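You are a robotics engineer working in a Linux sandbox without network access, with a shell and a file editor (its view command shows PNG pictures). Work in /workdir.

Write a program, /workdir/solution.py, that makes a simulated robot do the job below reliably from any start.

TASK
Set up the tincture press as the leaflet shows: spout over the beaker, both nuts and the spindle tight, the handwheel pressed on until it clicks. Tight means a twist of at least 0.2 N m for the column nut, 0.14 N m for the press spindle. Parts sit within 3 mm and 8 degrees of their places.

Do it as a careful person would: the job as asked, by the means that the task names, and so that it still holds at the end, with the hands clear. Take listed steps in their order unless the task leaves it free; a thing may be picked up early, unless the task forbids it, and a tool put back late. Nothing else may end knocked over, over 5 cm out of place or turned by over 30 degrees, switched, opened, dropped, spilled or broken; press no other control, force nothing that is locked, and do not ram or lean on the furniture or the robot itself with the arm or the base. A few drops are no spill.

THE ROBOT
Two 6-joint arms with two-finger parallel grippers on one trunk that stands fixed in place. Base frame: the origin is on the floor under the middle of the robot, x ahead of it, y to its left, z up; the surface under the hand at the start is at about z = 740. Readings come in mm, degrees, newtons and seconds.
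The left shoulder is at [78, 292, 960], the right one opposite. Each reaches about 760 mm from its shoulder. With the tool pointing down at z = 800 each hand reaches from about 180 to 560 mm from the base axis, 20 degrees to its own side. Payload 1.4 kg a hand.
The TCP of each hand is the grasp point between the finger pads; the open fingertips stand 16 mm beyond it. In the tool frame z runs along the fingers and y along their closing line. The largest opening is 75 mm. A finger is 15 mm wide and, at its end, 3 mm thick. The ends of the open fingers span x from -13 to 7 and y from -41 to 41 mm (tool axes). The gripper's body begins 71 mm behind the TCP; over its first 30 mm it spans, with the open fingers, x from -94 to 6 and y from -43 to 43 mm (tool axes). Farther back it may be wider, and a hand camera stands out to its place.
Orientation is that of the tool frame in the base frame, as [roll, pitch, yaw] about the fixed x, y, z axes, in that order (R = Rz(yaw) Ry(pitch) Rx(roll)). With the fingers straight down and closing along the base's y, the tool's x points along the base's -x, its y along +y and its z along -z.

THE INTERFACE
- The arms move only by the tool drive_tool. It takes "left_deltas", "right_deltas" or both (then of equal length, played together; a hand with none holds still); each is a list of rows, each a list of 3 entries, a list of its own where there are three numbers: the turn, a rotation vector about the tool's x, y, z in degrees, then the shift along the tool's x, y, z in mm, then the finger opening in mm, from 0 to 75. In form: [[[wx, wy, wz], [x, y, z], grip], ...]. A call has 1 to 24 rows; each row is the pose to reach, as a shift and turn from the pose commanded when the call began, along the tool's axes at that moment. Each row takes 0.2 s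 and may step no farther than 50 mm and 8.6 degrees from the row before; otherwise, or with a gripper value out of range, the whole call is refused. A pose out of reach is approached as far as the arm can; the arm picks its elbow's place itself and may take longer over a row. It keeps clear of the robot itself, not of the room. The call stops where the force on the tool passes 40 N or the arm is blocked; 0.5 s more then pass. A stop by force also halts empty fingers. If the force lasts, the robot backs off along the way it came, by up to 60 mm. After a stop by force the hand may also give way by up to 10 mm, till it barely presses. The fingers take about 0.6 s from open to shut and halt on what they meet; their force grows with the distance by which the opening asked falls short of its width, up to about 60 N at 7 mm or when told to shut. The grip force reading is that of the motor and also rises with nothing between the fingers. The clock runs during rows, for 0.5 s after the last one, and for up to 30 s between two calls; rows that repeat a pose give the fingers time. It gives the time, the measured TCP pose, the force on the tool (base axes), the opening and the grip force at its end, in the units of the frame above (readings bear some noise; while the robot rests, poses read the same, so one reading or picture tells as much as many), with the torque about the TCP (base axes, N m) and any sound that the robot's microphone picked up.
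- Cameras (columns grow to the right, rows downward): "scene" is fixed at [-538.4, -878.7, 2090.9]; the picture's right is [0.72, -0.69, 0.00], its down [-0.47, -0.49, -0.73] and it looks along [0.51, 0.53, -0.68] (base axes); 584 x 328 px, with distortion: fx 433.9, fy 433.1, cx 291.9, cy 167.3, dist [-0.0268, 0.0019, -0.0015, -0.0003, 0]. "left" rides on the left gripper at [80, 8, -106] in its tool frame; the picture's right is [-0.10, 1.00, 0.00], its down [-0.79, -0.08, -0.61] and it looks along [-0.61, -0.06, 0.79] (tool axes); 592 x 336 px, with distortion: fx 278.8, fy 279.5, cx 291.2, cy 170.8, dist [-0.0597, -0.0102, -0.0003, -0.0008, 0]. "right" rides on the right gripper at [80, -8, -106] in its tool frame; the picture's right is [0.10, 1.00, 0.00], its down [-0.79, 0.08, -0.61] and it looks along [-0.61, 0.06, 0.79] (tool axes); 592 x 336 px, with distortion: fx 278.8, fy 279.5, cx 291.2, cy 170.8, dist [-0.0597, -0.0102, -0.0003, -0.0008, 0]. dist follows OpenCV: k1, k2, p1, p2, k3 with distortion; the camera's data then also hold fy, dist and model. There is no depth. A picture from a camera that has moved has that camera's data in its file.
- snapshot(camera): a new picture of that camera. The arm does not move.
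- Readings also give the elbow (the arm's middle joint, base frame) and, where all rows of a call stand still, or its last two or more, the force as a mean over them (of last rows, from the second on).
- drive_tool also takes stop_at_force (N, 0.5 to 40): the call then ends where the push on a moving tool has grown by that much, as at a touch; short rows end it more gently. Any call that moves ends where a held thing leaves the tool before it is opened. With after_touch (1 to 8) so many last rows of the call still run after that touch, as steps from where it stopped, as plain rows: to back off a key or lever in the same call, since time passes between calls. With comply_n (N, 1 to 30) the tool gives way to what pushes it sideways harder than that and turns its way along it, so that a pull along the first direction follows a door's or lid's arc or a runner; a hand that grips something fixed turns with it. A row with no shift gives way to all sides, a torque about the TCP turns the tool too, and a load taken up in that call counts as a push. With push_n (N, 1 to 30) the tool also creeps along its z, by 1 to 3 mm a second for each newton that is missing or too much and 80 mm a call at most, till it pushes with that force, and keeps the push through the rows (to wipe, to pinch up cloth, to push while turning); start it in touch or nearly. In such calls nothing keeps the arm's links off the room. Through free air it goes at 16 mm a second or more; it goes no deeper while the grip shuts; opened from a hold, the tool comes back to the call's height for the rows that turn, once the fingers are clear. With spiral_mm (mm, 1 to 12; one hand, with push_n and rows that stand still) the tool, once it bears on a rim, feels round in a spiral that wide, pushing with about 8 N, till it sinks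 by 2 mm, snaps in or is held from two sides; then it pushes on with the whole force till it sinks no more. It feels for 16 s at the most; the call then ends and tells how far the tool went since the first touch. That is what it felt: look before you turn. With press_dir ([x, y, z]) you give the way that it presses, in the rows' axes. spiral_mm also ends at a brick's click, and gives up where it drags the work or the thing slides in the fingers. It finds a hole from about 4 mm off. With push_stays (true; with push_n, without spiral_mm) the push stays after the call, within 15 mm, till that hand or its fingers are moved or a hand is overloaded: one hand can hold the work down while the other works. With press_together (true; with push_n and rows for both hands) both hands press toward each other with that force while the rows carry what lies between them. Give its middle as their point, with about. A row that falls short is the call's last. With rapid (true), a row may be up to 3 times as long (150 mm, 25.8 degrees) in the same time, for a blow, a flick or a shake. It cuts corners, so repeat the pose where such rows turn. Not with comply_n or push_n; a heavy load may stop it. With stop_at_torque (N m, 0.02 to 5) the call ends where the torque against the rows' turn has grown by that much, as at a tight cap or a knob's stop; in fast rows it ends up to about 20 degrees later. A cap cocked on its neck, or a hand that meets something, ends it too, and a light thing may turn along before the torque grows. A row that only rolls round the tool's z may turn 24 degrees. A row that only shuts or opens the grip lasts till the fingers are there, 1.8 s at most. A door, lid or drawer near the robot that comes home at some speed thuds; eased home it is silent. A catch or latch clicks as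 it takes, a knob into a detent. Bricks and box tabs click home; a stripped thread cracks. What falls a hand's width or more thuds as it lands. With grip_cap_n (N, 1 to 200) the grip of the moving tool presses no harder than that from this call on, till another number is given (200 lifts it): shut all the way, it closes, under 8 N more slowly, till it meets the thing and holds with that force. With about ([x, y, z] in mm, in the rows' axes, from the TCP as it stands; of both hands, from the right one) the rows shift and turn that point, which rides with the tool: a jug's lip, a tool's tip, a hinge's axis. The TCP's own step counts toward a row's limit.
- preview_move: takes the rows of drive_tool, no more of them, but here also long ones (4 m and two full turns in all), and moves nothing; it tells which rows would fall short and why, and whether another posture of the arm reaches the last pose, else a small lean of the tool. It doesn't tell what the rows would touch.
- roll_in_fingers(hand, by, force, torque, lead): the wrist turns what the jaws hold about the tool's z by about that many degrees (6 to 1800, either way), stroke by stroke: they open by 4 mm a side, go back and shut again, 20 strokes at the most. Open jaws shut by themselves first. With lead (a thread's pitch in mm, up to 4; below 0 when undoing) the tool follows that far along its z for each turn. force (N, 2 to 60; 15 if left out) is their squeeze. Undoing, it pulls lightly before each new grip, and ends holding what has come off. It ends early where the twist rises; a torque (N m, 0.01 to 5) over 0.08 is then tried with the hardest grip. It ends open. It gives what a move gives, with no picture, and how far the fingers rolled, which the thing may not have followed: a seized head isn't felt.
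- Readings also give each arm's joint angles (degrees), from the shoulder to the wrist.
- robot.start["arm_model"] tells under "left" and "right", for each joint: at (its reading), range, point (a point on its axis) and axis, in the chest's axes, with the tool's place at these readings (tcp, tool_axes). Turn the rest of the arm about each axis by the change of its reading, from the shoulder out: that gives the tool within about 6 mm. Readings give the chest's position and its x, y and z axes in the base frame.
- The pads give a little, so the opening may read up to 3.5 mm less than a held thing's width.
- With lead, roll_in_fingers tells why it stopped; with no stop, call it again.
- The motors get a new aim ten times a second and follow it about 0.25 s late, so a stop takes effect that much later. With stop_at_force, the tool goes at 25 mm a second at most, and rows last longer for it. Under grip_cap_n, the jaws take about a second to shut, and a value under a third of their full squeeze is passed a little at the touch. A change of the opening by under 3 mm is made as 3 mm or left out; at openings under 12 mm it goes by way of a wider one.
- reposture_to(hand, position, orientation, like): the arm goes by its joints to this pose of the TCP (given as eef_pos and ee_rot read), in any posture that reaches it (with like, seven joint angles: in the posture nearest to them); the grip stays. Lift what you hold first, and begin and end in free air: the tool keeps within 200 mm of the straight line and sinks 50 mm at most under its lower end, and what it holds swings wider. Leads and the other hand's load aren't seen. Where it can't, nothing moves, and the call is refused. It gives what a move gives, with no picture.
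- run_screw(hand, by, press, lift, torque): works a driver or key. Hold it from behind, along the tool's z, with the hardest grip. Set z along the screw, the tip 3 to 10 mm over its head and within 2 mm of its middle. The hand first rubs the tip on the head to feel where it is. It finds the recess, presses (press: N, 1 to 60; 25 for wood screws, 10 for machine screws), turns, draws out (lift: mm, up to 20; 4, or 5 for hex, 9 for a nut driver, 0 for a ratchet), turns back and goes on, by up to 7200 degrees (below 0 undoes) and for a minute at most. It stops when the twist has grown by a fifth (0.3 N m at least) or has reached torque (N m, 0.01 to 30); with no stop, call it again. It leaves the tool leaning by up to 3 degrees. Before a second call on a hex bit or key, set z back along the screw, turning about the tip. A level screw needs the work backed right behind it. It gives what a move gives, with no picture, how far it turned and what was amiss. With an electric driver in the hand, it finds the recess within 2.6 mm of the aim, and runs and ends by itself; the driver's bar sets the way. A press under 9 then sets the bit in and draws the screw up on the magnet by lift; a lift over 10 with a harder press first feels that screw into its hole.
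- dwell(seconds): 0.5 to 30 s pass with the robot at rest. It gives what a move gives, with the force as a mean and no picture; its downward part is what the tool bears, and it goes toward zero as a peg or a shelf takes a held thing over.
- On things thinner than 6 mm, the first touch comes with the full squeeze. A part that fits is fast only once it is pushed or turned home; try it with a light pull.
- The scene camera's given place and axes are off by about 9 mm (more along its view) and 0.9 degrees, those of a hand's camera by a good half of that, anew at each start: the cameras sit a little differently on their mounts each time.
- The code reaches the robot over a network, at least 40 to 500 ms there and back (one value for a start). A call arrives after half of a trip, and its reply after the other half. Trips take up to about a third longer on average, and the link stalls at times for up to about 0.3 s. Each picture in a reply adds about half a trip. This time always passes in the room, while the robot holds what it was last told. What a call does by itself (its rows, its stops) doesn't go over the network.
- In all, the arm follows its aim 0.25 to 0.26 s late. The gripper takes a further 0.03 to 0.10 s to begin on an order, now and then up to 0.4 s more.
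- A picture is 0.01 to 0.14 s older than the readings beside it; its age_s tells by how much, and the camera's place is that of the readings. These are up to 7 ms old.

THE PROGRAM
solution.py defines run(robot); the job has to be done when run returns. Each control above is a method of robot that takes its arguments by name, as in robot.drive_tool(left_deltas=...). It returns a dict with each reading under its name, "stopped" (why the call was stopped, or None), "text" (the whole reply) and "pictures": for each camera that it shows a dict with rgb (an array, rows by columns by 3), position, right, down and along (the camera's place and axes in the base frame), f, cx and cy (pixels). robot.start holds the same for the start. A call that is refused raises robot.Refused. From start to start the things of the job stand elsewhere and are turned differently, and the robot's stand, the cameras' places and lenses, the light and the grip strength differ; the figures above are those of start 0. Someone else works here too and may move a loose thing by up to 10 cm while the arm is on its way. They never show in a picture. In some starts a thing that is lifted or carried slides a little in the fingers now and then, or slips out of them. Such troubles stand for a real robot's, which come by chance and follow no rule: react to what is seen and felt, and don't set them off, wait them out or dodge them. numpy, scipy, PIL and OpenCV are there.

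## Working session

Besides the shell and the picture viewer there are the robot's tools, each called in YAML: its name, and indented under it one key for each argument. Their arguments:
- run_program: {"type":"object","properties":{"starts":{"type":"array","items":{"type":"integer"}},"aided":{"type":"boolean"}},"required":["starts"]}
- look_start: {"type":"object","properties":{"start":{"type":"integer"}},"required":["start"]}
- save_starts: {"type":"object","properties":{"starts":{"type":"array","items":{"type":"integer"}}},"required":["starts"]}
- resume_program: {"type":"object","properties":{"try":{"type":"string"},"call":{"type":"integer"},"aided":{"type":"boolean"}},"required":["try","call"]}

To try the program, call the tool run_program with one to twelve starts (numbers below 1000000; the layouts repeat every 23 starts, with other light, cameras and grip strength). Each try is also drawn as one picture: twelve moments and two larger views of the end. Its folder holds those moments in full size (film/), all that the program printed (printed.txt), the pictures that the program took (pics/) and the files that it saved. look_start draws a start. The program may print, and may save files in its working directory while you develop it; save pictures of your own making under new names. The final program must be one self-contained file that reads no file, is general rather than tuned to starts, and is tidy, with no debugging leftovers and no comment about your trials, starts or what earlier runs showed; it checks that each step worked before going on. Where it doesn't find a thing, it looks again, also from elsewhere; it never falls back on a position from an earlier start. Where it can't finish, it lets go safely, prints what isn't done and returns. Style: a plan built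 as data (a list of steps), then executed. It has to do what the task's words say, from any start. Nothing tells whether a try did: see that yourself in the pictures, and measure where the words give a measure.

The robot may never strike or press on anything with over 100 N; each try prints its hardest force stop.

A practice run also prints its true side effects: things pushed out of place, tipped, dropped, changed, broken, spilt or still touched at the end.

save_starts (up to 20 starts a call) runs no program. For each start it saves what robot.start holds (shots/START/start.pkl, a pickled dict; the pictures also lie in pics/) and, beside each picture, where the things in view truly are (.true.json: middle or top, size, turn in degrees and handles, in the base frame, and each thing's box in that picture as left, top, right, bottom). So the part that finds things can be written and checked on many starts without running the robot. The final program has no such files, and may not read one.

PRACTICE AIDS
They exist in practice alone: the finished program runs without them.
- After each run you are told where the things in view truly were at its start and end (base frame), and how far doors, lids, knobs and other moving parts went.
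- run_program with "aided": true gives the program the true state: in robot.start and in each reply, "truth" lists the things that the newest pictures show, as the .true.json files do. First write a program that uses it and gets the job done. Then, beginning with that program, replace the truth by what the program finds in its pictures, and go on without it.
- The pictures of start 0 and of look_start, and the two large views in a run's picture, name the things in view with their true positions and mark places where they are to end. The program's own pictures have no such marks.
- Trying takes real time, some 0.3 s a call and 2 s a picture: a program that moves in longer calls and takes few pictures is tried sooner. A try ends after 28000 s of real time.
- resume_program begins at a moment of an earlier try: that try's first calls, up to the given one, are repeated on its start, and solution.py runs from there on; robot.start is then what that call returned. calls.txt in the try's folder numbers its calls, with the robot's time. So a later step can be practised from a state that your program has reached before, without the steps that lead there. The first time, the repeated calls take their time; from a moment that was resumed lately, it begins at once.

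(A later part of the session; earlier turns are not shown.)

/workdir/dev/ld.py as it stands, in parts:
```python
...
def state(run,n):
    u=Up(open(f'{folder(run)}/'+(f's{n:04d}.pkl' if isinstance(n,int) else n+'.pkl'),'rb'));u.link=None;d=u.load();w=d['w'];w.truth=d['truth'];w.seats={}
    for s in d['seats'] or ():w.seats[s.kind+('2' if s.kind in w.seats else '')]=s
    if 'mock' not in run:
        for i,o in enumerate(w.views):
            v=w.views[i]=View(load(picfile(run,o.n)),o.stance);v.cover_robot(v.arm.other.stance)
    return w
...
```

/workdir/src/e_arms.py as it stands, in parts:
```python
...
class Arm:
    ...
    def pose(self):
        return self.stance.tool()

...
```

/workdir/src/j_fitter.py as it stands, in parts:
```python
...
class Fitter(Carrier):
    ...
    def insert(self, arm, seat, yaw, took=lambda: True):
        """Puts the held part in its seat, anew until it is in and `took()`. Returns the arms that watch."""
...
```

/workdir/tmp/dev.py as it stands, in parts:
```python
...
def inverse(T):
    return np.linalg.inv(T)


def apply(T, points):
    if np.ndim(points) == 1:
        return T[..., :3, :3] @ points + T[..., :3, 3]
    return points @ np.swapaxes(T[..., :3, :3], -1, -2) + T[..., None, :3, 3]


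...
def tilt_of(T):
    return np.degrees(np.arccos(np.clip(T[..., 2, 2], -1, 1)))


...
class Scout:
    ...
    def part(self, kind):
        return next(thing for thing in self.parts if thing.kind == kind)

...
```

run_program:
  starts: [0,1,2,3,5,7,11,14,18,20]
  aided: true

```text
start 0: the program ran to its end; ended at 254 s after 134 calls; force stops 0; side effects: none; picture: runs/018_start0/film.png
truly, at the start (base frame, mm): press base middle [457.0, 246.0, 842.0], turned 73.0 degrees; small beaker middle [417.0, -218.0, 760.0], turned -19.0 degrees; drip pan middle [329.0, 490.0, 751.0], turned 174.0 degrees; drain plate middle [221.0, 49.0, 745.0], turned 31.0 degrees; press basket middle [230.0, 414.0, 775.0], turned 6.0 degrees; herb bundle middle [205.0, 248.0, 764.0], turned 132.0 degrees; press piston middle [289.0, 238.0, 755.0], turned 96.0 degrees; pressure block middle [449.0, 415.0, 752.0], turned 32.0 degrees; crossbar middle [377.0, -53.0, 751.0], turned 107.0 degrees; column nut middle [459.0, -140.0, 747.0], turned -107.0 degrees; column nut middle [492.0, -78.0, 747.0], turned 166.0 degrees; press spindle middle [499.0, -317.0, 751.0], turned -51.0 degrees; handwheel middle [542.0, -163.0, 749.0], turned -32.0 degrees; screw rest middle [388.0, -300.0, 757.0], turned -90.0 degrees; cleaning cloth middle [383.0, -692.0, 921.0], its own corners [[313.0, -614.0, 913.0], [309.0, -624.0, 919.0], [294.0, -632.0, 922.0], [318.0, -613.0, 929.0]], 27% lying open; watering can middle [628.0, -700.0, 1061.0], turned 0.0 degrees
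truly, at the end (base frame, mm): press base middle [456.0, 246.0, 842.0], turned 74.0 degrees; small beaker middle [497.0, 234.0, 782.0], turned 18.0 degrees; drip pan middle [446.0, 249.0, 813.0], turned 76.0 degrees; drain plate middle [221.0, 49.0, 745.0], turned 31.0 degrees; press basket middle [230.0, 414.0, 775.0], turned 6.0 degrees; herb bundle middle [205.0, 248.0, 764.0], turned 132.0 degrees; press piston middle [289.0, 238.0, 755.0], turned 96.0 degrees; pressure block middle [449.0, 415.0, 752.0], turned 32.0 degrees; crossbar middle [377.0, -53.0, 751.0], turned 107.0 degrees; column nut middle [459.0, -140.0, 747.0], turned -107.0 degrees; column nut middle [492.0, -78.0, 747.0], turned 166.0 degrees; press spindle middle [499.0, -317.0, 751.0], turned -51.0 degrees; handwheel middle [542.0, -163.0, 749.0], turned -32.0 degrees; screw rest middle [388.0, -300.0, 757.0], turned -90.0 degrees; cleaning cloth middle [383.0, -692.0, 921.0], its own corners [[313.0, -614.0, 913.0], [309.0, -624.0, 919.0], [294.0, -632.0, 922.0], [318.0, -613.0, 929.0]], 27% lying open
Not done: lay the drain plate on the pan's pin; stand the basket round the plate; put the herb bundle in the basket; put the piston in the basket; set the pressure block on the piston; lay the crossbar on the columns; tighten the first column nut; tighten the second column nut; screw the spindle in tight; press the handwheel on until it clicks

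start 1: the program ran to its end; ended at 962 s after 543 calls; force stops 0; side effects: none; picture: runs/018_start1/film.png
truly, at the start (base frame, mm): press base middle [514.0, 48.0, 842.0], turned -100.0 degrees; small beaker middle [320.0, -152.0, 760.0], turned -14.0 degrees; drip pan middle [329.0, 124.0, 751.0], turned -101.0 degrees; drain plate middle [324.0, 252.0, 745.0], turned 129.0 degrees; press basket middle [426.0, 437.0, 775.0], turned -54.0 degrees; herb bundle middle [424.0, 261.0, 764.0], turned -23.0 degrees; press piston middle [369.0, 611.0, 755.0], turned -89.0 degrees; pressure block middle [305.0, -62.0, 752.0], turned 167.0 degrees; crossbar middle [599.0, -163.0, 751.0], turned -8.0 degrees; column nut middle [459.0, -165.0, 747.0], turned -91.0 degrees; column nut middle [642.0, 39.0, 747.0], turned -104.0 degrees; press spindle middle [428.0, -358.0, 751.0], turned -172.0 degrees; handwheel middle [307.0, -240.0, 749.0], turned 160.0 degrees; cleaning cloth middle [483.0, -642.0, 921.0], its own corners [[413.0, -564.0, 913.0], [409.0, -574.0, 919.0], [394.0, -582.0, 922.0], [418.0, -563.0, 929.0]], 27% lying open; screw rest middle [488.0, -250.0, 757.0], turned -90.0 degrees
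truly, at the end (base frame, mm): press base middle [506.0, 40.0, 842.0], turned -94.0 degrees; small beaker middle [460.0, 43.0, 780.0], turned 34.0 degrees; drip pan middle [357.0, -143.0, 751.0], turned -75.0 degrees; drain plate middle [324.0, 252.0, 745.0], turned 129.0 degrees; press basket middle [426.0, 437.0, 775.0], turned -54.0 degrees; herb bundle middle [424.0, 261.0, 764.0], turned -23.0 degrees; pressure block middle [305.0, -62.0, 752.0], turned 167.0 degrees; crossbar middle [599.0, -163.0, 751.0], turned -8.0 degrees; column nut middle [459.0, -165.0, 747.0], turned -91.0 degrees; column nut middle [642.0, 39.0, 747.0], turned -104.0 degrees; press spindle middle [428.0, -358.0, 751.0], turned -172.0 degrees; handwheel middle [307.0, -240.0, 749.0], turned 160.0 degrees; cleaning cloth middle [483.0, -642.0, 921.0], its own corners [[413.0, -564.0, 913.0], [409.0, -574.0, 919.0], [394.0, -582.0, 922.0], [418.0, -563.0, 929.0]], 27% lying open; screw rest middle [488.0, -250.0, 757.0], turned -90.0 degrees
Not done: set the drip pan in the steel ring, its spout over the beaker; lay the drain plate on the pan's pin; stand the basket round the plate; put the herb bundle in the basket; put the piston in the basket; set the pressure block on the piston; lay the crossbar on the columns; tighten the first column nut; tighten the second column nut; screw the spindle in tight; press the handwheel on until it clicks

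start 2: the program ran to its end; ended at 318 s after 193 calls; force stops 0; side effects: tp beaker is still touched; picture: runs/018_start2/film.png
truly, at the start (base frame, mm): press base middle [510.0, 94.0, 842.0], turned -28.0 degrees; small beaker middle [315.0, -173.0, 760.0], turned 21.0 degrees; drip pan middle [480.0, 417.0, 751.0], turned 88.0 degrees; drain plate middle [462.0, 275.0, 745.0], turned -165.0 degrees; press basket middle [341.0, 338.0, 775.0], turned -93.0 degrees; herb bundle middle [301.0, 255.0, 764.0], turned 97.0 degrees; press piston middle [638.0, 395.0, 755.0], turned -11.0 degrees; pressure block middle [333.0, 66.0, 752.0], turned -158.0 degrees; crossbar middle [491.0, -413.0, 751.0], turned 179.0 degrees; column nut middle [622.0, -183.0, 747.0], turned -74.0 degrees; column nut middle [438.0, -75.0, 747.0], turned 142.0 degrees; press spindle middle [405.0, -199.0, 751.0], turned 36.0 degrees; handwheel middle [752.0, -247.0, 749.0], turned 39.0 degrees; cleaning cloth middle [483.0, -692.0, 921.0], its own corners [[413.0, -614.0, 913.0], [409.0, -624.0, 919.0], [394.0, -632.0, 922.0], [418.0, -613.0, 929.0]], 27% lying open; screw rest middle [488.0, -300.0, 757.0], turned -90.0 degrees
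truly, at the end (base frame, mm): press base middle [473.0, 143.0, 842.0], turned -11.0 degrees; drip pan middle [480.0, 417.0, 751.0], turned 88.0 degrees; drain plate middle [462.0, 275.0, 745.0], turned -165.0 degrees; press basket middle [341.0, 338.0, 775.0], turned -93.0 degrees; herb bundle middle [301.0, 255.0, 764.0], turned 97.0 degrees; press piston middle [638.0, 395.0, 755.0], turned -11.0 degrees; pressure block middle [333.0, 66.0, 752.0], turned -158.0 degrees; crossbar middle [491.0, -413.0, 751.0], turned 179.0 degrees; column nut middle [622.0, -183.0, 747.0], turned -74.0 degrees; column nut middle [438.0, -75.0, 747.0], turned 142.0 degrees; press spindle middle [405.0, -199.0, 751.0], turned 36.0 degrees; handwheel middle [752.0, -247.0, 749.0], turned 39.0 degrees; screw rest middle [488.0, -300.0, 757.0], turned -90.0 degrees; cleaning cloth middle [483.0, -692.0, 921.0], its own corners [[413.0, -614.0, 913.0], [409.0, -624.0, 919.0], [394.0, -632.0, 922.0], [418.0, -613.0, 929.0]], 27% lying open
Not done: stand the beaker in the brass ring; set the drip pan in the steel ring, its spout over the beaker; lay the drain plate on the pan's pin; stand the basket round the plate; put the herb bundle in the basket; put the piston in the basket; set the pressure block on the piston; lay the crossbar on the columns; tighten the first column nut; tighten the second column nut; screw the spindle in tight; press the handwheel on until it clicks

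start 3: the program ran to its end; ended at 974 s after 631 calls; force stops 0; side effects: tp pan is still touched; picture: runs/018_start3/film.png
truly, at the start (base frame, mm): press base middle [547.0, 18.0, 842.0], turned 20.0 degrees; small beaker middle [651.0, -156.0, 760.0], turned -12.0 degrees; drip pan middle [316.0, 167.0, 751.0], turned 162.0 degrees; drain plate middle [304.0, -59.0, 745.0], turned -176.0 degrees; press basket middle [534.0, 318.0, 775.0], turned 159.0 degrees; herb bundle middle [617.0, 270.0, 764.0], turned -10.0 degrees; press piston middle [348.0, 337.0, 755.0], turned 60.0 degrees; pressure block middle [512.0, 226.0, 752.0], turned 28.0 degrees; crossbar middle [689.0, -333.0, 751.0], turned 56.0 degrees; column nut middle [519.0, -170.0, 747.0], turned -107.0 degrees; column nut middle [372.0, -65.0, 747.0], turned 80.0 degrees; press spindle middle [400.0, -153.0, 751.0], turned 163.0 degrees; handwheel middle [313.0, -307.0, 749.0], turned -81.0 degrees; screw rest middle [488.0, -350.0, 757.0], turned -90.0 degrees
truly, at the end (base frame, mm): press base middle [460.0, 97.0, 842.0], turned 71.0 degrees; small beaker middle [501.0, 70.0, 784.0], turned 19.0 degrees; drip pan middle [244.0, 376.0, 1021.0], turned 115.0 degrees; drain plate middle [233.0, 371.0, 1017.0], turned -112.0 degrees; press basket middle [534.0, 318.0, 775.0], turned 159.0 degrees; herb bundle middle [617.0, 270.0, 764.0], turned -10.0 degrees; press piston middle [348.0, 337.0, 755.0], turned 60.0 degrees; pressure block middle [512.0, 226.0, 752.0], turned 28.0 degrees; crossbar middle [689.0, -333.0, 751.0], turned 56.0 degrees; column nut middle [519.0, -170.0, 747.0], turned -107.0 degrees; column nut middle [372.0, -65.0, 747.0],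 turned 80.0 degrees; press spindle middle [400.0, -153.0, 751.0], turned 163.0 degrees; handwheel middle [313.0, -307.0, 749.0], turned -81.0 degrees; screw rest middle [488.0, -350.0, 757.0], turned -90.0 degrees
Not done: lay the drain plate on the pan's pin; stand the basket round the plate; put the herb bundle in the basket; put the piston in the basket; set the pressure block on the piston; lay the crossbar on the columns; tighten the first column nut; tighten the second column nut; screw the spindle in tight; press the handwheel on until it clicks

start 5: the program ran to its end; ended at 181 s after 95 calls; force stops 1, the hardest at 40 N; side effects: none; picture: runs/018_start5/film.png
truly, at the start (base frame, mm): press base middle [577.0, 186.0, 842.0], turned 93.0 degrees; small beaker middle [339.0, 196.0, 760.0], turned -171.0 degrees; drip pan middle [496.0, 541.0, 751.0], turned -165.0 degrees; drain plate middle [358.0, 278.0, 745.0], turned -173.0 degrees; press basket middle [642.0, 528.0, 775.0], turned 123.0 degrees; herb bundle middle [396.0, 536.0, 764.0], turned 35.0 degrees; press piston middle [531.0, 389.0, 755.0], turned 131.0 degrees; pressure block middle [435.0, 228.0, 752.0], turned 30.0 degrees; crossbar middle [695.0, -113.0, 751.0], turned -152.0 degrees; column nut middle [440.0, -297.0, 747.0], turned 69.0 degrees; column nut middle [577.0, -15.0, 747.0], turned 124.0 degrees; press spindle middle [471.0, 26.0, 751.0], turned 93.0 degrees; handwheel middle [405.0, -35.0, 749.0], turned -99.0 degrees; screw rest middle [538.0, -150.0, 757.0], turned -90.0 degrees
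truly, at the end (base frame, mm): press base middle [486.0, 157.0, 842.0], turned 46.0 degrees; small beaker middle [301.0, 189.0, 760.0], turned -76.0 degrees; drip pan middle [496.0, 541.0, 751.0], turned -165.0 degrees; drain plate middle [358.0, 278.0, 745.0], turned -173.0 degrees; press basket middle [642.0, 528.0, 775.0], turned 123.0 degrees; herb bundle middle [396.0, 536.0, 764.0], turned 35.0 degrees; press piston middle [531.0, 389.0, 755.0], turned 131.0 degrees; pressure block middle [363.0, 418.0, 752.0], turned 60.0 degrees; crossbar middle [695.0, -113.0, 751.0], turned -152.0 degrees; column nut middle [440.0, -297.0, 747.0], turned 69.0 degrees; column nut middle [577.0, -15.0, 747.0], turned 124.0 degrees; press spindle middle [434.0, 21.0, 750.0], turned -153.0 degrees; handwheel middle [405.0, -35.0, 749.0], turned -99.0 degrees; cleaning cloth middle [533.0, -542.0, 921.0], its own corners [[463.0, -464.0, 913.0], [459.0, -474.0, 919.0], [444.0, -482.0, 922.0], [468.0, -463.0, 929.0]], 27% lying open; screw rest middle [538.0, -150.0, 757.0], turned -90.0 degrees
Not done: stand the beaker in the brass ring; set the drip pan in the steel ring, its spout over the beaker; lay the drain plate on the pan's pin; stand the basket round the plate; put the herb bundle in the basket; put the piston in the basket; set the pressure block on the piston; lay the crossbar on the columns; tighten the first column nut; tighten the second column nut; screw the spindle in tight; press the handwheel on until it clicks

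start 7: the program ran to its end; ended at 468 s after 196 calls; force stops 0; side effects: none; picture: runs/018_start7/film.png
truly, at the start (base frame, mm): press base middle [431.0, -457.0, 842.0], turned 43.0 degrees; small beaker middle [407.0, -268.0, 760.0], turned 124.0 degrees; drip pan middle [694.0, -313.0, 751.0], turned -39.0 degrees; drain plate middle [764.0, -200.0, 745.0], turned 55.0 degrees; press basket middle [637.0, -213.0, 775.0], turned 130.0 degrees; herb bundle middle [534.0, -302.0, 764.0], turned -48.0 degrees; press piston middle [450.0, -91.0, 755.0], turned -17.0 degrees; pressure block middle [554.0, -194.0, 752.0], turned 45.0 degrees; crossbar middle [240.0, -749.0, 751.0], turned 40.0 degrees; column nut middle [491.0, -582.0, 747.0], turned 86.0 degrees; column nut middle [285.0, -526.0, 747.0], turned -108.0 degrees; press spindle middle [425.0, -632.0, 751.0], turned -136.0 degrees; handwheel middle [259.0, -362.0, 749.0], turned -36.0 degrees; screw rest middle [168.0, -663.0, 757.0], turned -135.0 degrees
truly, at the end (base frame, mm): press base middle [431.0, -457.0, 842.0], turned 43.0 degrees; small beaker middle [462.0, -490.0, 780.0], turned 78.0 degrees; drip pan middle [421.0, -451.0, 813.0], turned 31.0 degrees; drain plate middle [414.0, -441.0, 810.0], turned 17.0 degrees; press basket middle [366.0, -200.0, 775.0], turned 160.0 degrees; herb bundle middle [534.0, -302.0, 764.0], turned -48.0 degrees; press piston middle [450.0, -91.0, 755.0], turned -17.0 degrees; pressure block middle [554.0, -194.0, 752.0], turned 45.0 degrees; crossbar middle [240.0, -749.0, 751.0], turned 40.0 degrees; column nut middle [491.0, -582.0, 747.0], turned 86.0 degrees; column nut middle [285.0, -526.0, 747.0], turned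 -108.0 degrees; press spindle middle [425.0, -632.0, 751.0], turned -136.0 degrees; handwheel middle [259.0, -362.0, 749.0], turned -36.0 degrees; screw rest middle [168.0, -663.0, 757.0], turned -135.0 degrees
solution.py:1838: RuntimeWarning: invalid value encountered in scalar subtract
  return best if best.cost - least < worth + 1 else None
Not done: lay the drain plate on the pan's pin; stand the basket round the plate; put the herb bundle in the basket; put the piston in the basket; set the pressure block on the piston; lay the crossbar on the columns; tighten the first column nut; tighten the second column nut; screw the spindle in tight; press the handwheel on until it clicks

start 11: the program ran to its end; ended at 555 s after 283 calls; force stops 0; side effects: none; picture: runs/018_start11/film.png
truly, at the start (base frame, mm): press base middle [408.0, -182.0, 842.0], turned 89.0 degrees; small beaker middle [343.0, -454.0, 760.0], turned -3.0 degrees; drip pan middle [582.0, 44.0, 751.0], turned -99.0 degrees; drain plate middle [413.0, 131.0, 745.0], turned 91.0 degrees; press basket middle [409.0, 241.0, 775.0], turned -102.0 degrees; herb bundle middle [505.0, 148.0, 764.0], turned -7.0 degrees; press piston middle [694.0, 183.0, 755.0], turned 78.0 degrees; pressure block middle [489.0, -8.0, 752.0], turned -180.0 degrees; crossbar middle [540.0, -347.0, 751.0], turned 104.0 degrees; column nut middle [575.0, -206.0, 747.0], turned 123.0 degrees; column nut middle [287.0, -152.0, 747.0], turned 85.0 degrees; press spindle middle [710.0, -406.0, 751.0], turned 59.0 degrees; handwheel middle [448.0, -606.0, 749.0], turned -143.0 degrees; screw rest middle [488.0, -500.0, 757.0], turned -90.0 degrees
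truly, at the end (base frame, mm): press base middle [357.0, -56.0, 842.0], turned 48.0 degrees; small beaker middle [391.0, -87.0, 780.0], turned 71.0 degrees; drip pan middle [409.0, -320.0, 751.0], turned -124.0 degrees; drain plate middle [413.0, 131.0, 745.0], turned 91.0 degrees; press basket middle [409.0, 241.0, 775.0], turned -102.0 degrees; herb bundle middle [505.0, 148.0, 764.0], turned -7.0 degrees; press piston middle [694.0, 183.0, 755.0], turned 78.0 degrees; pressure block middle [329.0, -356.0, 752.0], turned 120.0 degrees; crossbar middle [540.0, -347.0, 751.0], turned 104.0 degrees; column nut middle [575.0, -206.0, 747.0], turned 123.0 degrees; column nut middle [256.0, -136.0, 747.0], turned 137.0 degrees; press spindle middle [710.0, -406.0, 751.0], turned 59.0 degrees; handwheel middle [448.0, -606.0, 749.0], turned -143.0 degrees; screw rest middle [488.0, -500.0, 757.0], turned -90.0 degrees
Not done: set the drip pan in the steel ring, its spout over the beaker; lay the drain plate on the pan's pin; stand the basket round the plate; put the herb bundle in the basket; put the piston in the basket; set the pressure block on the piston; lay the crossbar on the columns; tighten the first column nut; tighten the second column nut; screw the spindle in tight; press the handwheel on until it clicks

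start 14: the program ran to its end; ended at 1894 s after 813 calls; force stops 0; side effects: none; picture: runs/018_start14/film.png
truly, at the start (base frame, mm): press base middle [527.0, 39.0, 842.0], turned -124.0 degrees; small beaker middle [410.0, -248.0, 760.0], turned 136.0 degrees; drip pan middle [390.0, 437.0, 751.0], turned -169.0 degrees; drain plate middle [350.0, -41.0, 745.0], turned 23.0 degrees; press basket middle [664.0, 403.0, 775.0], turned 160.0 degrees; herb bundle middle [348.0, 214.0, 764.0], turned -136.0 degrees; press piston middle [573.0, 385.0, 755.0], turned 29.0 degrees; pressure block middle [520.0, 256.0, 752.0], turned 11.0 degrees; crossbar middle [452.0, -144.0, 751.0], turned -12.0 degrees; column nut middle [320.0, -143.0, 747.0], turned 141.0 degrees; column nut middle [573.0, -117.0, 747.0], turned -86.0 degrees; press spindle middle [408.0, -427.0, 751.0], turned -26.0 degrees; handwheel middle [325.0, -301.0, 749.0], turned 60.0 degrees; screw rest middle [488.0, -300.0, 757.0], turned -90.0 degrees
truly, at the end (base frame, mm): press base middle [342.0, 10.0, 842.0], turned -93.0 degrees; small beaker middle [296.0, 11.0, 780.0], turned 141.0 degrees; drip pan middle [353.0, 11.0, 813.0], turned -100.0 degrees; press basket middle [364.0, 9.0, 840.0], turned 149.0 degrees; press piston middle [364.0, 9.0, 878.0], turned -66.0 degrees; pressure block middle [364.0, 10.0, 897.0], turned -63.0 degrees; crossbar middle [364.0, 9.0, 929.0], turned 88.0 degrees; column nut middle [361.0, -63.0, 943.0], turned 133.0 degrees; column nut middle [367.0, 81.0, 943.0], turned -25.0 degrees; press spindle middle [365.0, 9.0, 948.0], turned -13.0 degrees; handwheel middle [364.0, 9.0, 987.0], turned 89.0 degrees; screw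 rest middle [488.0, -300.0, 757.0], turned -90.0 degrees; cleaning cloth middle [483.0, -692.0, 921.0], its own corners [[413.0, -614.0, 913.0], [409.0, -624.0, 919.0], [394.0, -632.0, 922.0], [418.0, -613.0, 929.0]], 27% lying open
The press is set up.

start 18: the program ran to its end; ended at 415 s after 189 calls; force stops 0; side effects: none; picture: runs/018_start18/film.png
truly, at the start (base frame, mm): press base middle [470.0, -56.0, 842.0], turned -90.0 degrees; small beaker middle [692.0, -378.0, 760.0], turned 67.0 degrees; drip pan middle [342.0, 190.0, 751.0], turned 174.0 degrees; drain plate middle [753.0, 312.0, 745.0], turned 130.0 degrees; press basket middle [566.0, 238.0, 775.0], turned -114.0 degrees; herb bundle middle [534.0, 107.0, 764.0], turned 106.0 degrees; press piston middle [340.0, 353.0, 755.0], turned 84.0 degrees; pressure block middle [465.0, 242.0, 752.0], turned -19.0 degrees; crossbar middle [562.0, -325.0, 751.0], turned -83.0 degrees; column nut middle [661.0, -15.0, 747.0], turned 84.0 degrees; column nut middle [339.0, -40.0, 747.0], turned -86.0 degrees; press spindle middle [714.0, -291.0, 751.0], turned -34.0 degrees; handwheel middle [437.0, -496.0, 749.0], turned 91.0 degrees; screw rest middle [488.0, -400.0, 757.0], turned -90.0 degrees; cleaning cloth middle [483.0, -792.0, 921.0], its own corners [[413.0, -714.0, 913.0], [409.0, -724.0, 919.0], [394.0, -732.0, 922.0], [418.0, -713.0, 929.0]], 27% lying open
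truly, at the end (base frame, mm): press base middle [419.0, 40.0, 842.0], turned -43.0 degrees; small beaker middle [387.0, 7.0, 780.0], turned 128.0 degrees; drip pan middle [343.0, 185.0, 751.0], turned 169.0 degrees; drain plate middle [753.0, 312.0, 745.0], turned 130.0 degrees; press basket middle [566.0, 238.0, 775.0], turned -114.0 degrees; herb bundle middle [534.0, 107.0, 764.0], turned 106.0 degrees; press piston middle [340.0, 353.0, 755.0], turned 84.0 degrees; pressure block middle [465.0, 242.0, 752.0], turned -19.0 degrees; crossbar middle [562.0, -325.0, 751.0], turned -83.0 degrees; column nut middle [661.0, -15.0, 747.0], turned 84.0 degrees; column nut middle [387.0, -276.0, 747.0], turned -86.0 degrees; press spindle middle [714.0, -291.0, 751.0], turned -34.0 degrees; handwheel middle [437.0, -496.0, 749.0], turned 91.0 degrees; screw rest middle [488.0, -400.0, 757.0], turned -90.0 degrees
Not done: set the drip pan in the steel ring, its spout over the beaker; lay the drain plate on the pan's pin; stand the basket round the plate; put the herb bundle in the basket; put the piston in the basket; set the pressure block on the piston; lay the crossbar on the columns; tighten the first column nut; tighten the second column nut; screw the spindle in tight; press the handwheel on until it clicks

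start 20: the program ran to its end; ended at 1547 s after 737 calls; force stops 0; side effects: none; picture: runs/018_start20/film.png
truly, at the start (base frame, mm): press base middle [506.0, 140.0, 842.0], turned -90.0 degrees; small beaker middle [319.0, 192.0, 760.0], turned 154.0 degrees; drip pan middle [561.0, 331.0, 751.0], turned -163.0 degrees; drain plate middle [389.0, 136.0, 745.0], turned 0.0 degrees; press basket middle [549.0, 453.0, 775.0], turned 14.0 degrees; herb bundle middle [553.0, 554.0, 764.0], turned 128.0 degrees; press piston middle [371.0, 265.0, 755.0], turned -6.0 degrees; pressure block middle [305.0, 53.0, 752.0], turned -76.0 degrees; crossbar middle [731.0, -165.0, 751.0], turned 4.0 degrees; column nut middle [622.0, -5.0, 747.0], turned -114.0 degrees; column nut middle [388.0, 34.0, 747.0], turned -114.0 degrees; press spindle middle [624.0, 97.0, 751.0], turned 134.0 degrees; handwheel middle [380.0, -186.0, 749.0], turned 68.0 degrees; cleaning cloth middle [483.0, -592.0, 921.0], its own corners [[413.0, -514.0, 913.0], [409.0, -524.0, 919.0], [394.0, -532.0, 922.0], [418.0, -513.0, 929.0]], 27% lying open; screw rest middle [488.0, -200.0, 757.0], turned -90.0 degrees; sponge middle [448.0, -790.0, 926.0]
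truly, at the end (base frame, mm): press base middle [506.0, 140.0, 842.0], turned -90.0 degrees; small beaker middle [386.0, 146.0, 770.0], turned -157.0 degrees; drip pan middle [562.0, 331.0, 751.0], turned -164.0 degrees; drain plate middle [388.0, 136.0, 745.0], turned 1.0 degrees; press basket middle [549.0, 453.0, 775.0], turned 14.0 degrees; herb bundle middle [553.0, 554.0, 764.0], turned 128.0 degrees; press piston middle [371.0, 265.0, 755.0], turned -6.0 degrees; pressure block middle [305.0, 53.0, 752.0], turned -76.0 degrees; crossbar middle [731.0, -165.0, 751.0], turned 4.0 degrees; column nut middle [622.0, -5.0, 747.0], turned -114.0 degrees; column nut middle [388.0, 34.0, 747.0], turned -114.0 degrees; press spindle middle [624.0, 97.0, 751.0], turned 134.0 degrees; handwheel middle [380.0, -186.0, 749.0], turned 68.0 degrees; cleaning cloth middle [483.0, -592.0, 921.0], its own corners [[413.0, -514.0, 913.0], [409.0, -524.0, 919.0], [394.0, -532.0, 922.0], [418.0, -513.0, 929.0]], 27% lying open; screw rest middle [488.0, -200.0, 757.0], turned -90.0 degrees
Not done: set the drip pan in the steel ring, its spout over the beaker; lay the drain plate on the pan's pin; stand the basket round the plate; put the herb bundle in the basket; put the piston in the basket; set the pressure block on the piston; lay the crossbar on the columns; tighten the first column nut; tighten the second column nut; screw the spindle in tight; press the handwheel on until it clicks
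```

```bash
cd /workdir; cat > dev/nt.sh <<'EOF'
# usage: nt.sh RUN START FROM TO [all]; notes between two call numbers
awk -v a=$3 -v b=$4 '$1>=a && $1<=b' runs/$1_start$2/notes.txt | { if [ -z "$5" ]; then grep -v " see \|  search \|> search\|let_go"; else cat; fi; } | sed 's/^ *\([0-9]*\) *[0-9]* /\1 /;s/  */ /g;s/\[ /[/g;s/\.\]/]/g;s/\. / /g' | cut -c1-${C:-170}
EOF
for s in 0 1 2 3 5 7 11 14 18 20; do echo "== $s"; grep "SETBACK\|# \|Error" runs/018_start$s/notes.txt | sed 's/  */ /g' | cut -c1-130 | awk '{k=$0;sub(/^ *[0-9]+ [0-9]+ /,"",k);if(k!=p)print;p=k}' | head -7; done
```

```text
== 0
 87 166 SETBACK the jaws missed the plate ['stack', 'fetch', 'take', 'grasp']
== 1
 22 72 SETBACK the arm held back from the robot's body ['place_base', 'haul', 'put_aside', 'take', 'park', 'travel', 'run', 'drive
 26 108 SETBACK the arm held back from the robot's body ['place_base', 'haul', 'put_aside', 'take', 'travel', 'run', 'drive']
 207 403 SETBACK the pan would not go in ['stack', 'insert']
 536 921 SETBACK the arm held back from the robot's body ['stack', 'fetch', 'take', 'park', 'travel', 'run', 'drive']
 540 957 SETBACK the arm held back from the robot's body ['stack', 'fetch', 'take', 'travel', 'run', 'drive']
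== 2
 46 95 # drive_tool the left forearm leant on something, up to 8 N
 171 271 SETBACK the beaker would not go in ['stack', 'insert']
 173 274 SETBACK the arms cannot get there ['recover', 'set_down', 'best']
 177 281 SETBACK the arms cannot get there ['stack', 'fetch', 'set_down', 'best']
 179 287 SETBACK the arms cannot get there ['recover', 'set_down', 'best']
 182 291 SETBACK the arms cannot get there ['stack', 'fetch', 'set_down', 'best']
 183 294 SETBACK the arms cannot get there ['recover', 'set_down', 'best']
== 3
 64 116 # drive_tool stopped in row 8 (left hand): the held thing left the tool; the commanded pose is now the measured one
 64 116 SETBACK stopped in row 8 (left hand): the held thing left the tool; the commanded pose is now the measured one ['place_bas
 85 156 # drive_tool stopped in row 7 (left hand): the held thing left the tool; the commanded pose is now the measured one
 85 156 SETBACK stopped in row 7 (left hand): the held thing left the tool; the commanded pose is now the measured one ['place_bas
 210 340 SETBACK the beaker would not go in ['stack', 'insert']
 615 935 SETBACK the plate sits askew ['stack']
 619 945 SETBACK the arms cannot get there ['stack', 'fetch', 'take', 'best']
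== 5
 43 86 # drive_tool stopped in row 9 (right hand): the held thing left the tool; the commanded pose is now the measured one
 43 86 SETBACK stopped in row 9 (right hand): the held thing left the tool; the commanded pose is now the measured one ['place_bas
 69 136 # drive_tool stopped in row 6 (left hand): the held thing left the tool; the commanded pose is now the measured one
 69 136 SETBACK stopped in row 6 (left hand): the held thing left the tool; the commanded pose is now the measured one ['stack', '
 84 158 # drive_tool stops so far: 1, the hardest at 40 N | stopped in row 4 (left hand): the force on the tool passed its limit a
 84 158 SETBACK stopped in row 4 (left hand): the force on the tool passed its limit at 40 N (the readings are from after the stop
 85 159 # drive_tool stops so far: 1, the hardest at 40 N
== 7
 40 91 SETBACK the beaker sits askew ['stack']
 183 437 SETBACK the plate sits askew ['stack']
 187 445 SETBACK the arms cannot get there ['stack', 'fetch', 'take', 'best']
== 11
 45 99 # drive_tool stopped in row 6 (left hand): the held thing left the tool; the commanded pose is now the measured one
 45 99 SETBACK stopped in row 6 (left hand): the held thing left the tool; the commanded pose is now the measured one ['place_base
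 90 186 SETBACK the beaker sits askew ['stack']
 212 426 SETBACK the jaws missed the pan ['stack', 'fetch', 'take', 'grasp']
== 14
 27 66 SETBACK the jaws missed the plate ['place_base', 'haul', 'put_aside', 'take', 'grasp']
 63 139 # drive_tool stopped in row 4 (left hand): the held thing left the tool; the commanded pose is now the measured one
 63 139 SETBACK stopped in row 4 (left hand): the held thing left the tool; the commanded pose is now the measured one ['place_bas
 162 340 SETBACK the pan sits askew ['stack']
 653 1508 # drive_tool stopped in row 16 (left hand): the held thing left the tool; the commanded pose is now the measured one
 810 1888 # drive_tool heard: snap
== 18
 103 231 SETBACK the jaws missed the pan ['stack', 'fetch', 'take', 'grasp']
 186 408 SETBACK the pan could not be taken ['stack', 'fetch', 'take']
== 20
 73 185 SETBACK the jaws missed the plate ['place_base', 'haul', 'put_aside', 'take', 'grasp']
 251 486 SETBACK the beaker would not go in ['stack', 'insert']
 620 1110 SETBACK the pan is not in the fingers ['stack', 'fetch', 'take', 'grasp']
 650 1267 SETBACK the pan could not be taken ['stack', 'fetch', 'take']
 676 1385 SETBACK the pan is not in the fingers ['stack', 'fetch', 'take', 'grasp']
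```

```bash
cd /workdir && for s in 0 1 2 3 5 7 11 14 18 20; do grep "> survey" runs/018_start$s/notes.txt | sed 's/  */ /g;s/ z[0-9]* t[0-9]*\/[0-9]*//g;s/\[ /[/g;s/^.*\])\] //;s/s0\.//g;s/ 0\]/]/g' | cut -c1-330; done; sh dev/nt.sh 018 0 17 90 all
```

```text
block 88 e[1 3]; plate 95 e[2 -2]; herb 53 e[1 3]; wheel 90 e[3 -1]; piston 82 e[1 1]; base 80 e[2 1 1]; rest 91 e[4 -2]; pan 50 e[-2 1]; bar 82 e[3 0]; basket 59 e[-1 3]; nut 97 e[4 0]; nut 97 e[4 0]; spindle 64 e[4 -2 -1]; beaker 55 e[3 -1]
block 00 e[-3 1]; plate 00 e[-1 3]; herb 00 e[-1 3]; wheel 96 e[-4 -1]; piston 00 e[3 7]; base 00 e[0 -2 1]; rest 91 e[-4 -3]; pan 00 e[-1 1]; bar 00 e[-4 -3]; basket 00 e[2 3]; nut 95 e[-3 -2]; nut 00 e[-1 -3]; beaker 00 e[-4 1]; spindle 50 e[-4 -3 -1]
block 87 e[-3 0]; plate 93 e[-1 3]; herb 63 e[-3 2]; wheel 91 e[0 -3]; piston 80 e[1 4]; base 78 e[0 0 1]; rest 92 e[-2 -3]; pan 72 e[0 5]; bar 70 e[-1 -4]; basket 73 e[-2 3]; nut 98 e[-1 -1]; nut 93 e[1 -2]; spindle 45 e[-3 1]; beaker 44 e[-3 -1]
block 79 e[11 -6]; plate 00 e[5 -3]; herb 46 e[13 -7]; wheel 00 e[-1 -8]; piston 00 e[12 -3]; base 00 e[9 -9 1]; rest 00 e[-1 -12]; pan 00 e[10 -3]; bar 00 e[0 -16]; basket 78 e[14 -6]; nut 00 e[3 -11]; nut 00 e[5 -5]; spindle 00 e[3 -6]
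block 85 e[3 -1]; plate 88 e[3 1]; herb 59 e[5 2]; wheel 72 e[-2 0]; piston 83 e[5 0]; base 81 e[4 -3 1]; rest 94 e[-2 -3]; pan 73 e[7 1]; bar 80 e[0 -5]; basket 89 e[6 1]; nut 96 e[1 -4]; nut 96 e[-3 -4]; spindle 68 e[1 -1]; beaker 61 e[2 1]
block 89 e[7 -1]; plate 69 e[15 -4]; herb 57 e[4 -4]; wheel 90 e[-3 -3]; piston 76 e[5 2]; base 49 e[-2 -7]; rest 88 e[-7 -8]; pan 44 e[13 -8]; bar 76 e[-7 -9]; basket 73 e[10 -2]; nut 91 e[-4 -6]; nut 95 e[1 -11]; spindle 68 e[-1 -13]; beaker 41 e[1 -1]
block 84 e[3 -3]; plate 93 e[4 0]; herb 63 e[4 0]; wheel 94 e[-4 -5]; piston 74 e[9 -3]; base 77 e[1 -2 1]; rest 90 e[-3 -5]; pan 53 e[5 -3]; bar 79 e[0 -5]; basket 81 e[5 2]; nut 95 e[1 -5]; nut 93 e[0 -1]; spindle 54 e[-4 -9 -1]; beaker 61 e[-3 -4]
block 87 e[1 2]; plate 94 e[0 -1]; herb 66 e[-1 1]; wheel 81 e[-1 -4]; piston 83 e[2 3]; base 76 e[2 -1 1]; rest 92 e[1 -4]; pan 62 e[1 4]; bar 79 e[1 -3]; basket 91 e[3 4]; nut 95 e[0 -2]; nut 96 e[2 -3]; spindle 56 e[1 -5]; beaker 42 e[2 -4]
block 92 e[9 -2]; plate 83 e[19 -7]; herb 61 e[8 -5]; wheel 91 e[-4 -6]; piston 83 e[10 1]; base 72 e[5 -5 1]; rest 90 e[-2 -7]; pan 70 e[7 -1]; bar 82 e[-1 -8]; basket 78 e[12 -3]; nut 96 e[4 -2]; nut 80 e[9 -10]; spindle 73 e[3 -11 -1]; beaker 62 e[-1 -11]
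block 00 e[1 -2]; plate 00 e[2 -2]; herb 00 e[4 0]; wheel 00 e[3 8]; piston 00 e[2 0]; rest 76 e[4 9]; pan 00 e[4 -1]; basket 00 e[3 1]; nut 00 e[2 -2]; beaker 00 e[1 -1]; base 00 e[4 -1 1]; bar 36 e[1 0]; nut 00 e[4 -2]
17 > survey [([0.2, 0.7, -1.6, 1.7, 0.7, -1.8]), ([-1 , -0.9, 0.1, 0.3, -1.8, -1 ])] block s0.88 e[1 3 0] z12 t0/0; plate s0.95 e[2 -2 0] z5 t0/0; herb s0.53 e[1 3 0] z24
17 DONE 0 g
17 STEP 1 draw the base near
17 > plan_haul -
17 DONE 1 place_base
17 STEP 2 stand the beaker in the brass ring
17 take beaker .
20 see l
20 search beaker (.) .
20 > search True beaker s0.65 e[5 -4 0] z20 t0/0
20 > confirm True beaker s0.65 e[5 -4 0] z20 t0/0
20 grasp L beaker [-4 5 35]p40
22 see l beaker s0.60 e[5 -4 0] z20 t0/0
25 see l beaker s0.65 e[5 -4 0] z20 t0/0
28 see l beaker s0.82 e[5 -5 -1] z59 t5/0
28 > grasp local[16.7 -0.3 28.9] open38.8 pitch39 beaker s0.82 e[5 -5 -1] z59 t5/0
28 insert L beaker 322.5
30 see l base s0.63 e[3 2 1] z102 t0/0 beaker s0.71 e[9 0 -5] z76 t4/4
32 see l base s0.64 e[3 2 1] z102 t0/0 beaker s0.83 e[9 -1 -5] z54 t0/1
34 see l base s0.68 e[3 2 1] z102 t0/0 beaker s1.00 e[9 0 -4] z55 t1/1
36 see l base s0.62 e[3 2 1] z102 t0/0 beaker s1.00 e[9 -1 -4] z55 t1/1
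38 see l base s0.65 e[3 2 1] z102 t0/0 beaker s0.00 e[9 -1 -5] z45 t0/1
38 > touch_down rel[-0.3 -0.7 0.4] tilt0.1 yaw-37 beaker s0.00 e[9 -1 -5] z45 t0/1
40 see l base s0.61 e[3 2 1] z102 t0/0 beaker s0.00 e[9 -1 -4] z44 t0/0
40 > ease_down True rel[-0.5 -0.6 -0.3] tilt0.1 yaw-38 beaker s0.00 e[9 -1 -4] z44 t0/0 lag[-0 0.7 0.9 2.4 0.4 0.2]
40 > insert reach449 pitch50
41 let_go L base [504 234 760]p180 .
44 see l base s0.75 e[3 2 1] z102 t0/0 beaker s0.46 e[6 1 -3] z42 t3/8
44 > stack rel[0 0 0] tilt0.0 yaw-37 beaker s0.46 e[6 1 -2] z42 t0/8
44 DONE 2 beaker
44 STEP 3 set the drip pan in the steel ring, its spout over the beaker
44 take pan .
46 see l
46 search pan (.) .
46 > search True pan s0.56 e[1 5 0] z11 t0/0
46 > confirm False pan s0.56 e[1 5 0] z11 t0/0
48 see l
48 search pan (.) .
48 > search True pan s0.54 e[3 4 0] z11 t0/0
48 > confirm True pan s0.54 e[3 4 0] z11 t0/0
48 grasp L pan [-29 24 24]p40
50 see l pan s0.62 e[3 4 0] z11 t0/0
53 see l pan s0.42 e[3 5 0] z11 t0/0
56 see l pan s0.83 e[1 4 2] z53 t1/1
56 > grasp local[10 36.7 22.4] open3.4 pitch39 pan s0.83 e[1 4 2] z53 t1/1
56 insert L pan 0
58 see l base s0.72 e[2 3 1] z102 t0/0 pan s0.78 e[3 2 0] z95 t3/3
60 see l base s0.69 e[2 3 1] z102 t0/0 pan s0.79 e[2 2 0] z80 t1/1
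62 see l base s0.73 e[2 3 1] z102 t0/0 pan s0.80 e[2 2 1] z80 t1/1
64 see l base s0.70 e[2 3 1] z102 t0/0 pan s0.79 e[2 3 1] z80 t0/0
66 see l base s0.73 e[2 3 1] z102 t0/0 pan s0.81 e[2 3 0] z81 t0/0
68 see l base s0.70 e[2 3 1] z102 t0/0 pan s0.78 e[2 3 0] z81 t0/0
70 see l base s0.72 e[2 3 1] z102 t0/0 pan s0.63 e[1 3 0] z76 t0/0
70 > touch_down rel[-0.1 1.7 3.4] tilt0.4 yaw0 pan s0.63 e[1 3 0] z76 t0/0
72 see l base s0.72 e[2 3 1] z102 t0/0 pan s0.69 e[1 3 1] z75 t0/1
74 see l base s0.63 e[3 3 1] z102 t0/0 pan s0.86 e[1 3 0] z73 t0/0
74 > ease_down True rel[-0.1 1.4 0.4] tilt0.3 yaw-0 pan s0.86 e[1 3 0] z73 t0/0 lag[0.1 0.9 0.9 1 0.6 0.5]
74 > insert reach379 pitch39
75 let_go L base [436 256 803]p180 .
78 see l base s0.75 e[3 3 1] z102 t0/0 pan s0.82 e[1 4 1] z73 t1/0
78 > stack rel[-0.1 -0 -0.5] tilt0.7 yaw-0 pan s0.82 e[3 3 0] z73 t1/0
78 DONE 3 pan
78 STEP 4 lay the drain plate on the pan's pin
78 take plate .
80 see l
80 search plate (.) .
80 > search True plate s0.76 e[-1 -3 0] z5 t0/0
80 > confirm True plate s0.76 e[-1 -3 0] z5 t0/0
80 grasp L plate [3 5 19]p40
82 see l plate s0.85 e[-1 -3 0] z5 t0/0
85 see l plate s0.81 e[-1 -4 0] z5 t0/0
87 SETBACK the jaws missed the plate ['stack', 'fetch', 'take', 'grasp']
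87 recover
89 take plate .
```

```bash
cd /workdir && python dev/ld.py 018_start0 25:beaker 28:beaker 30:beaker 34:beaker 40:beaker 44:beaker; sed -n '86,88p' runs/018_start0/calls.txt | cut -c1-300
```

```text
86 164.6 s drive_tool
87 166.5 s drive_tool
88 167.6 s drive_tool
```

View /workdir/tmp/a.png

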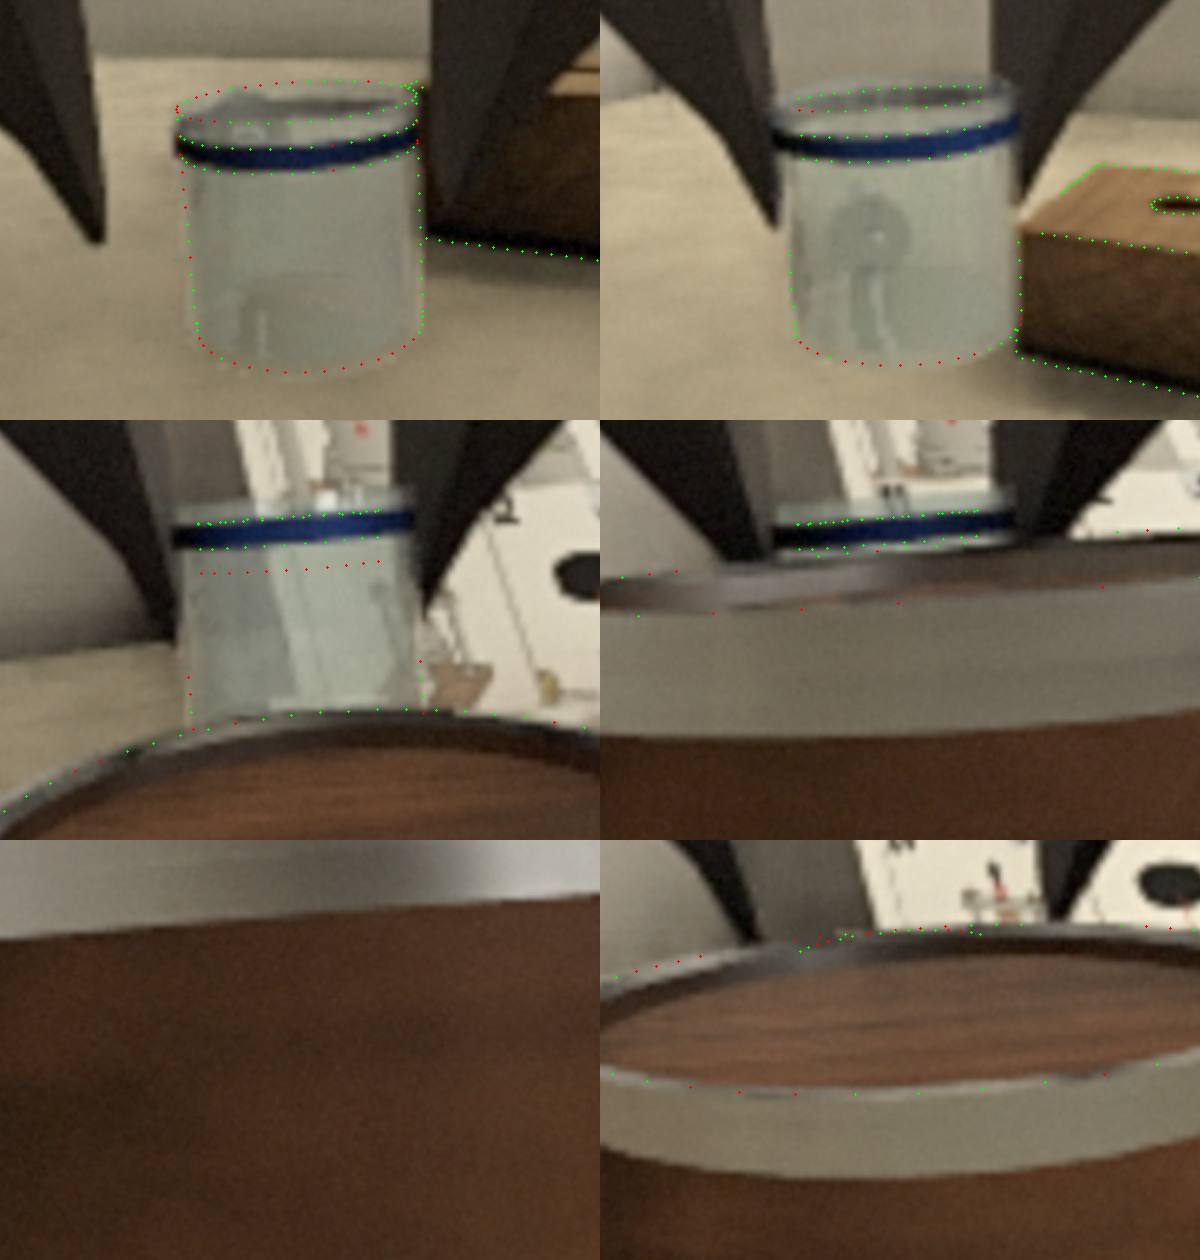

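```bash
cd /workdir && python dev/ld.py 018_start0 85:plate 96:plate; python - <<'EOF'
import sys;sys.path.insert(0,'dev')
from ld import *
for r,n in ('018_start0',85),('018_start0',96),('018_start14',25),('018_start20',71):
  try:
    w=state(r,n);a=w.views[0].arm;t=w.part('plate');print(r,n,a.side,a.opening,a.pose[:3,3],180-tilt_of(a.pose),inverse(a.pose)@t.pose[:,3],apply(a.pose,np.array([[-8,37,16],[-8,-37,16],[7,37,16]]))[:,2]-740,a.offset,a.joints)
  except Exception as e:print(e)
EOF
sh dev/nt.sh 018 14 17 45 all
```

```text
018_start0 85 left 70.7 [231.48  51.94 774.81] 39.657140796636355 [12.6  -5.3  34.79  1.  ] [27.57 27.62 18.  ] [-0.04  0.58 -0.51  1.06  0.96 -2.26] [ 41.93  23.24 131.65  20.85  49.5  -82.87]
018_start0 96 left 71.3 [233.31  54.01 781.6 ] 34.588051254074884 [10.67 -5.07 43.2   1.  ] [32.93 33.01 24.41] [-0.15  0.51 -0.43  1.07  0.98 -2.19] [ 44.31  23.24 127.52  28.85  54.28 -89.17]
018_start14 25 left 71.0 [348.26 -40.74 759.27] 10.254101088292998 [ 2.38  0.04 19.15  1.  ] [4.77 5.12 2.1 ] [-0.24  2.36 -2.94  3.03  0.35 -4.08] [50.22 48.65 84.48 34.32 88.9   1.4 ]
018_start20 71 left 71.1 [386.24 134.79 772.41] 14.672680605307818 [ 3.71  0.17 32.55  1.  ] [18.89 19.02 15.09] [-0.05  0.58 -1.01  1.11 -0.14 -2.04] [ 26.66  31.55 114.08  20.38  96.51  27.31]
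17 > survey [([0.3, 2 , -2.4, 2.8, 0.1, -3.6]), ([0.4, 0.4, -1.7, 1.7, 1.6, 3 ])] block s0.87 e[1 2 0] z12 t0/0; plate s0.94 e[0 -1 0] z5 t0/0; herb s0.66 e[-1 1 0] z24 t
17 DONE 0 g
17 STEP 1 draw the base near
17 > plan_haul haul c4.5 R pt[-72 22 110] pitch60 to[388 45] way['plate']
17 put_aside plate .
17 take plate .
20 see l
20 search plate (.) .
20 > search True plate s0.73 e[-1 -1 0] z5 t0/0
20 > confirm True plate s0.73 e[-1 -1 0] z5 t0/0
20 grasp L plate [-2 3 19]p10
22 see l plate s0.00 e[-26 -89 0] z5 t0/0
25 see l plate s0.00 e[-26 -89 0] z5 t0/0
27 SETBACK the jaws missed the plate ['place_base', 'haul', 'put_aside', 'take', 'grasp']
27 recover
31 > plan_haul haul c4.5 R pt[-72 22 110] pitch60 to[388 45] way['plate']
31 put_aside plate .
31 take plate .
33 see l
33 search plate (.) .
33 examine [374.4 48.3 745.2] 275.0
35 see l
35 > search True plate s0.71 e[0 0 0] z5 t0/0
35 > confirm False plate s0.71 e[0 0 0] z5 t0/0
37 see l
37 search plate (.) .
37 > search True plate s0.70 e[0 1 0] z5 t0/0
37 > confirm True plate s0.70 e[0 1 0] z5 t0/0
37 grasp L plate [-2 2 19]p5
39 see l plate s0.71 e[0 1 0] z5 t0/0
42 see l plate s0.54 e[0 1 0] z5 t0/0
45 see l plate s0.61 e[1 0 -1] z47 t3/1
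45 > grasp local[-1 0.7 21.5] open51.8 pitch4 plate s0.61 e[1 0 -1] z47 t3/1
45 set_down L  .
```

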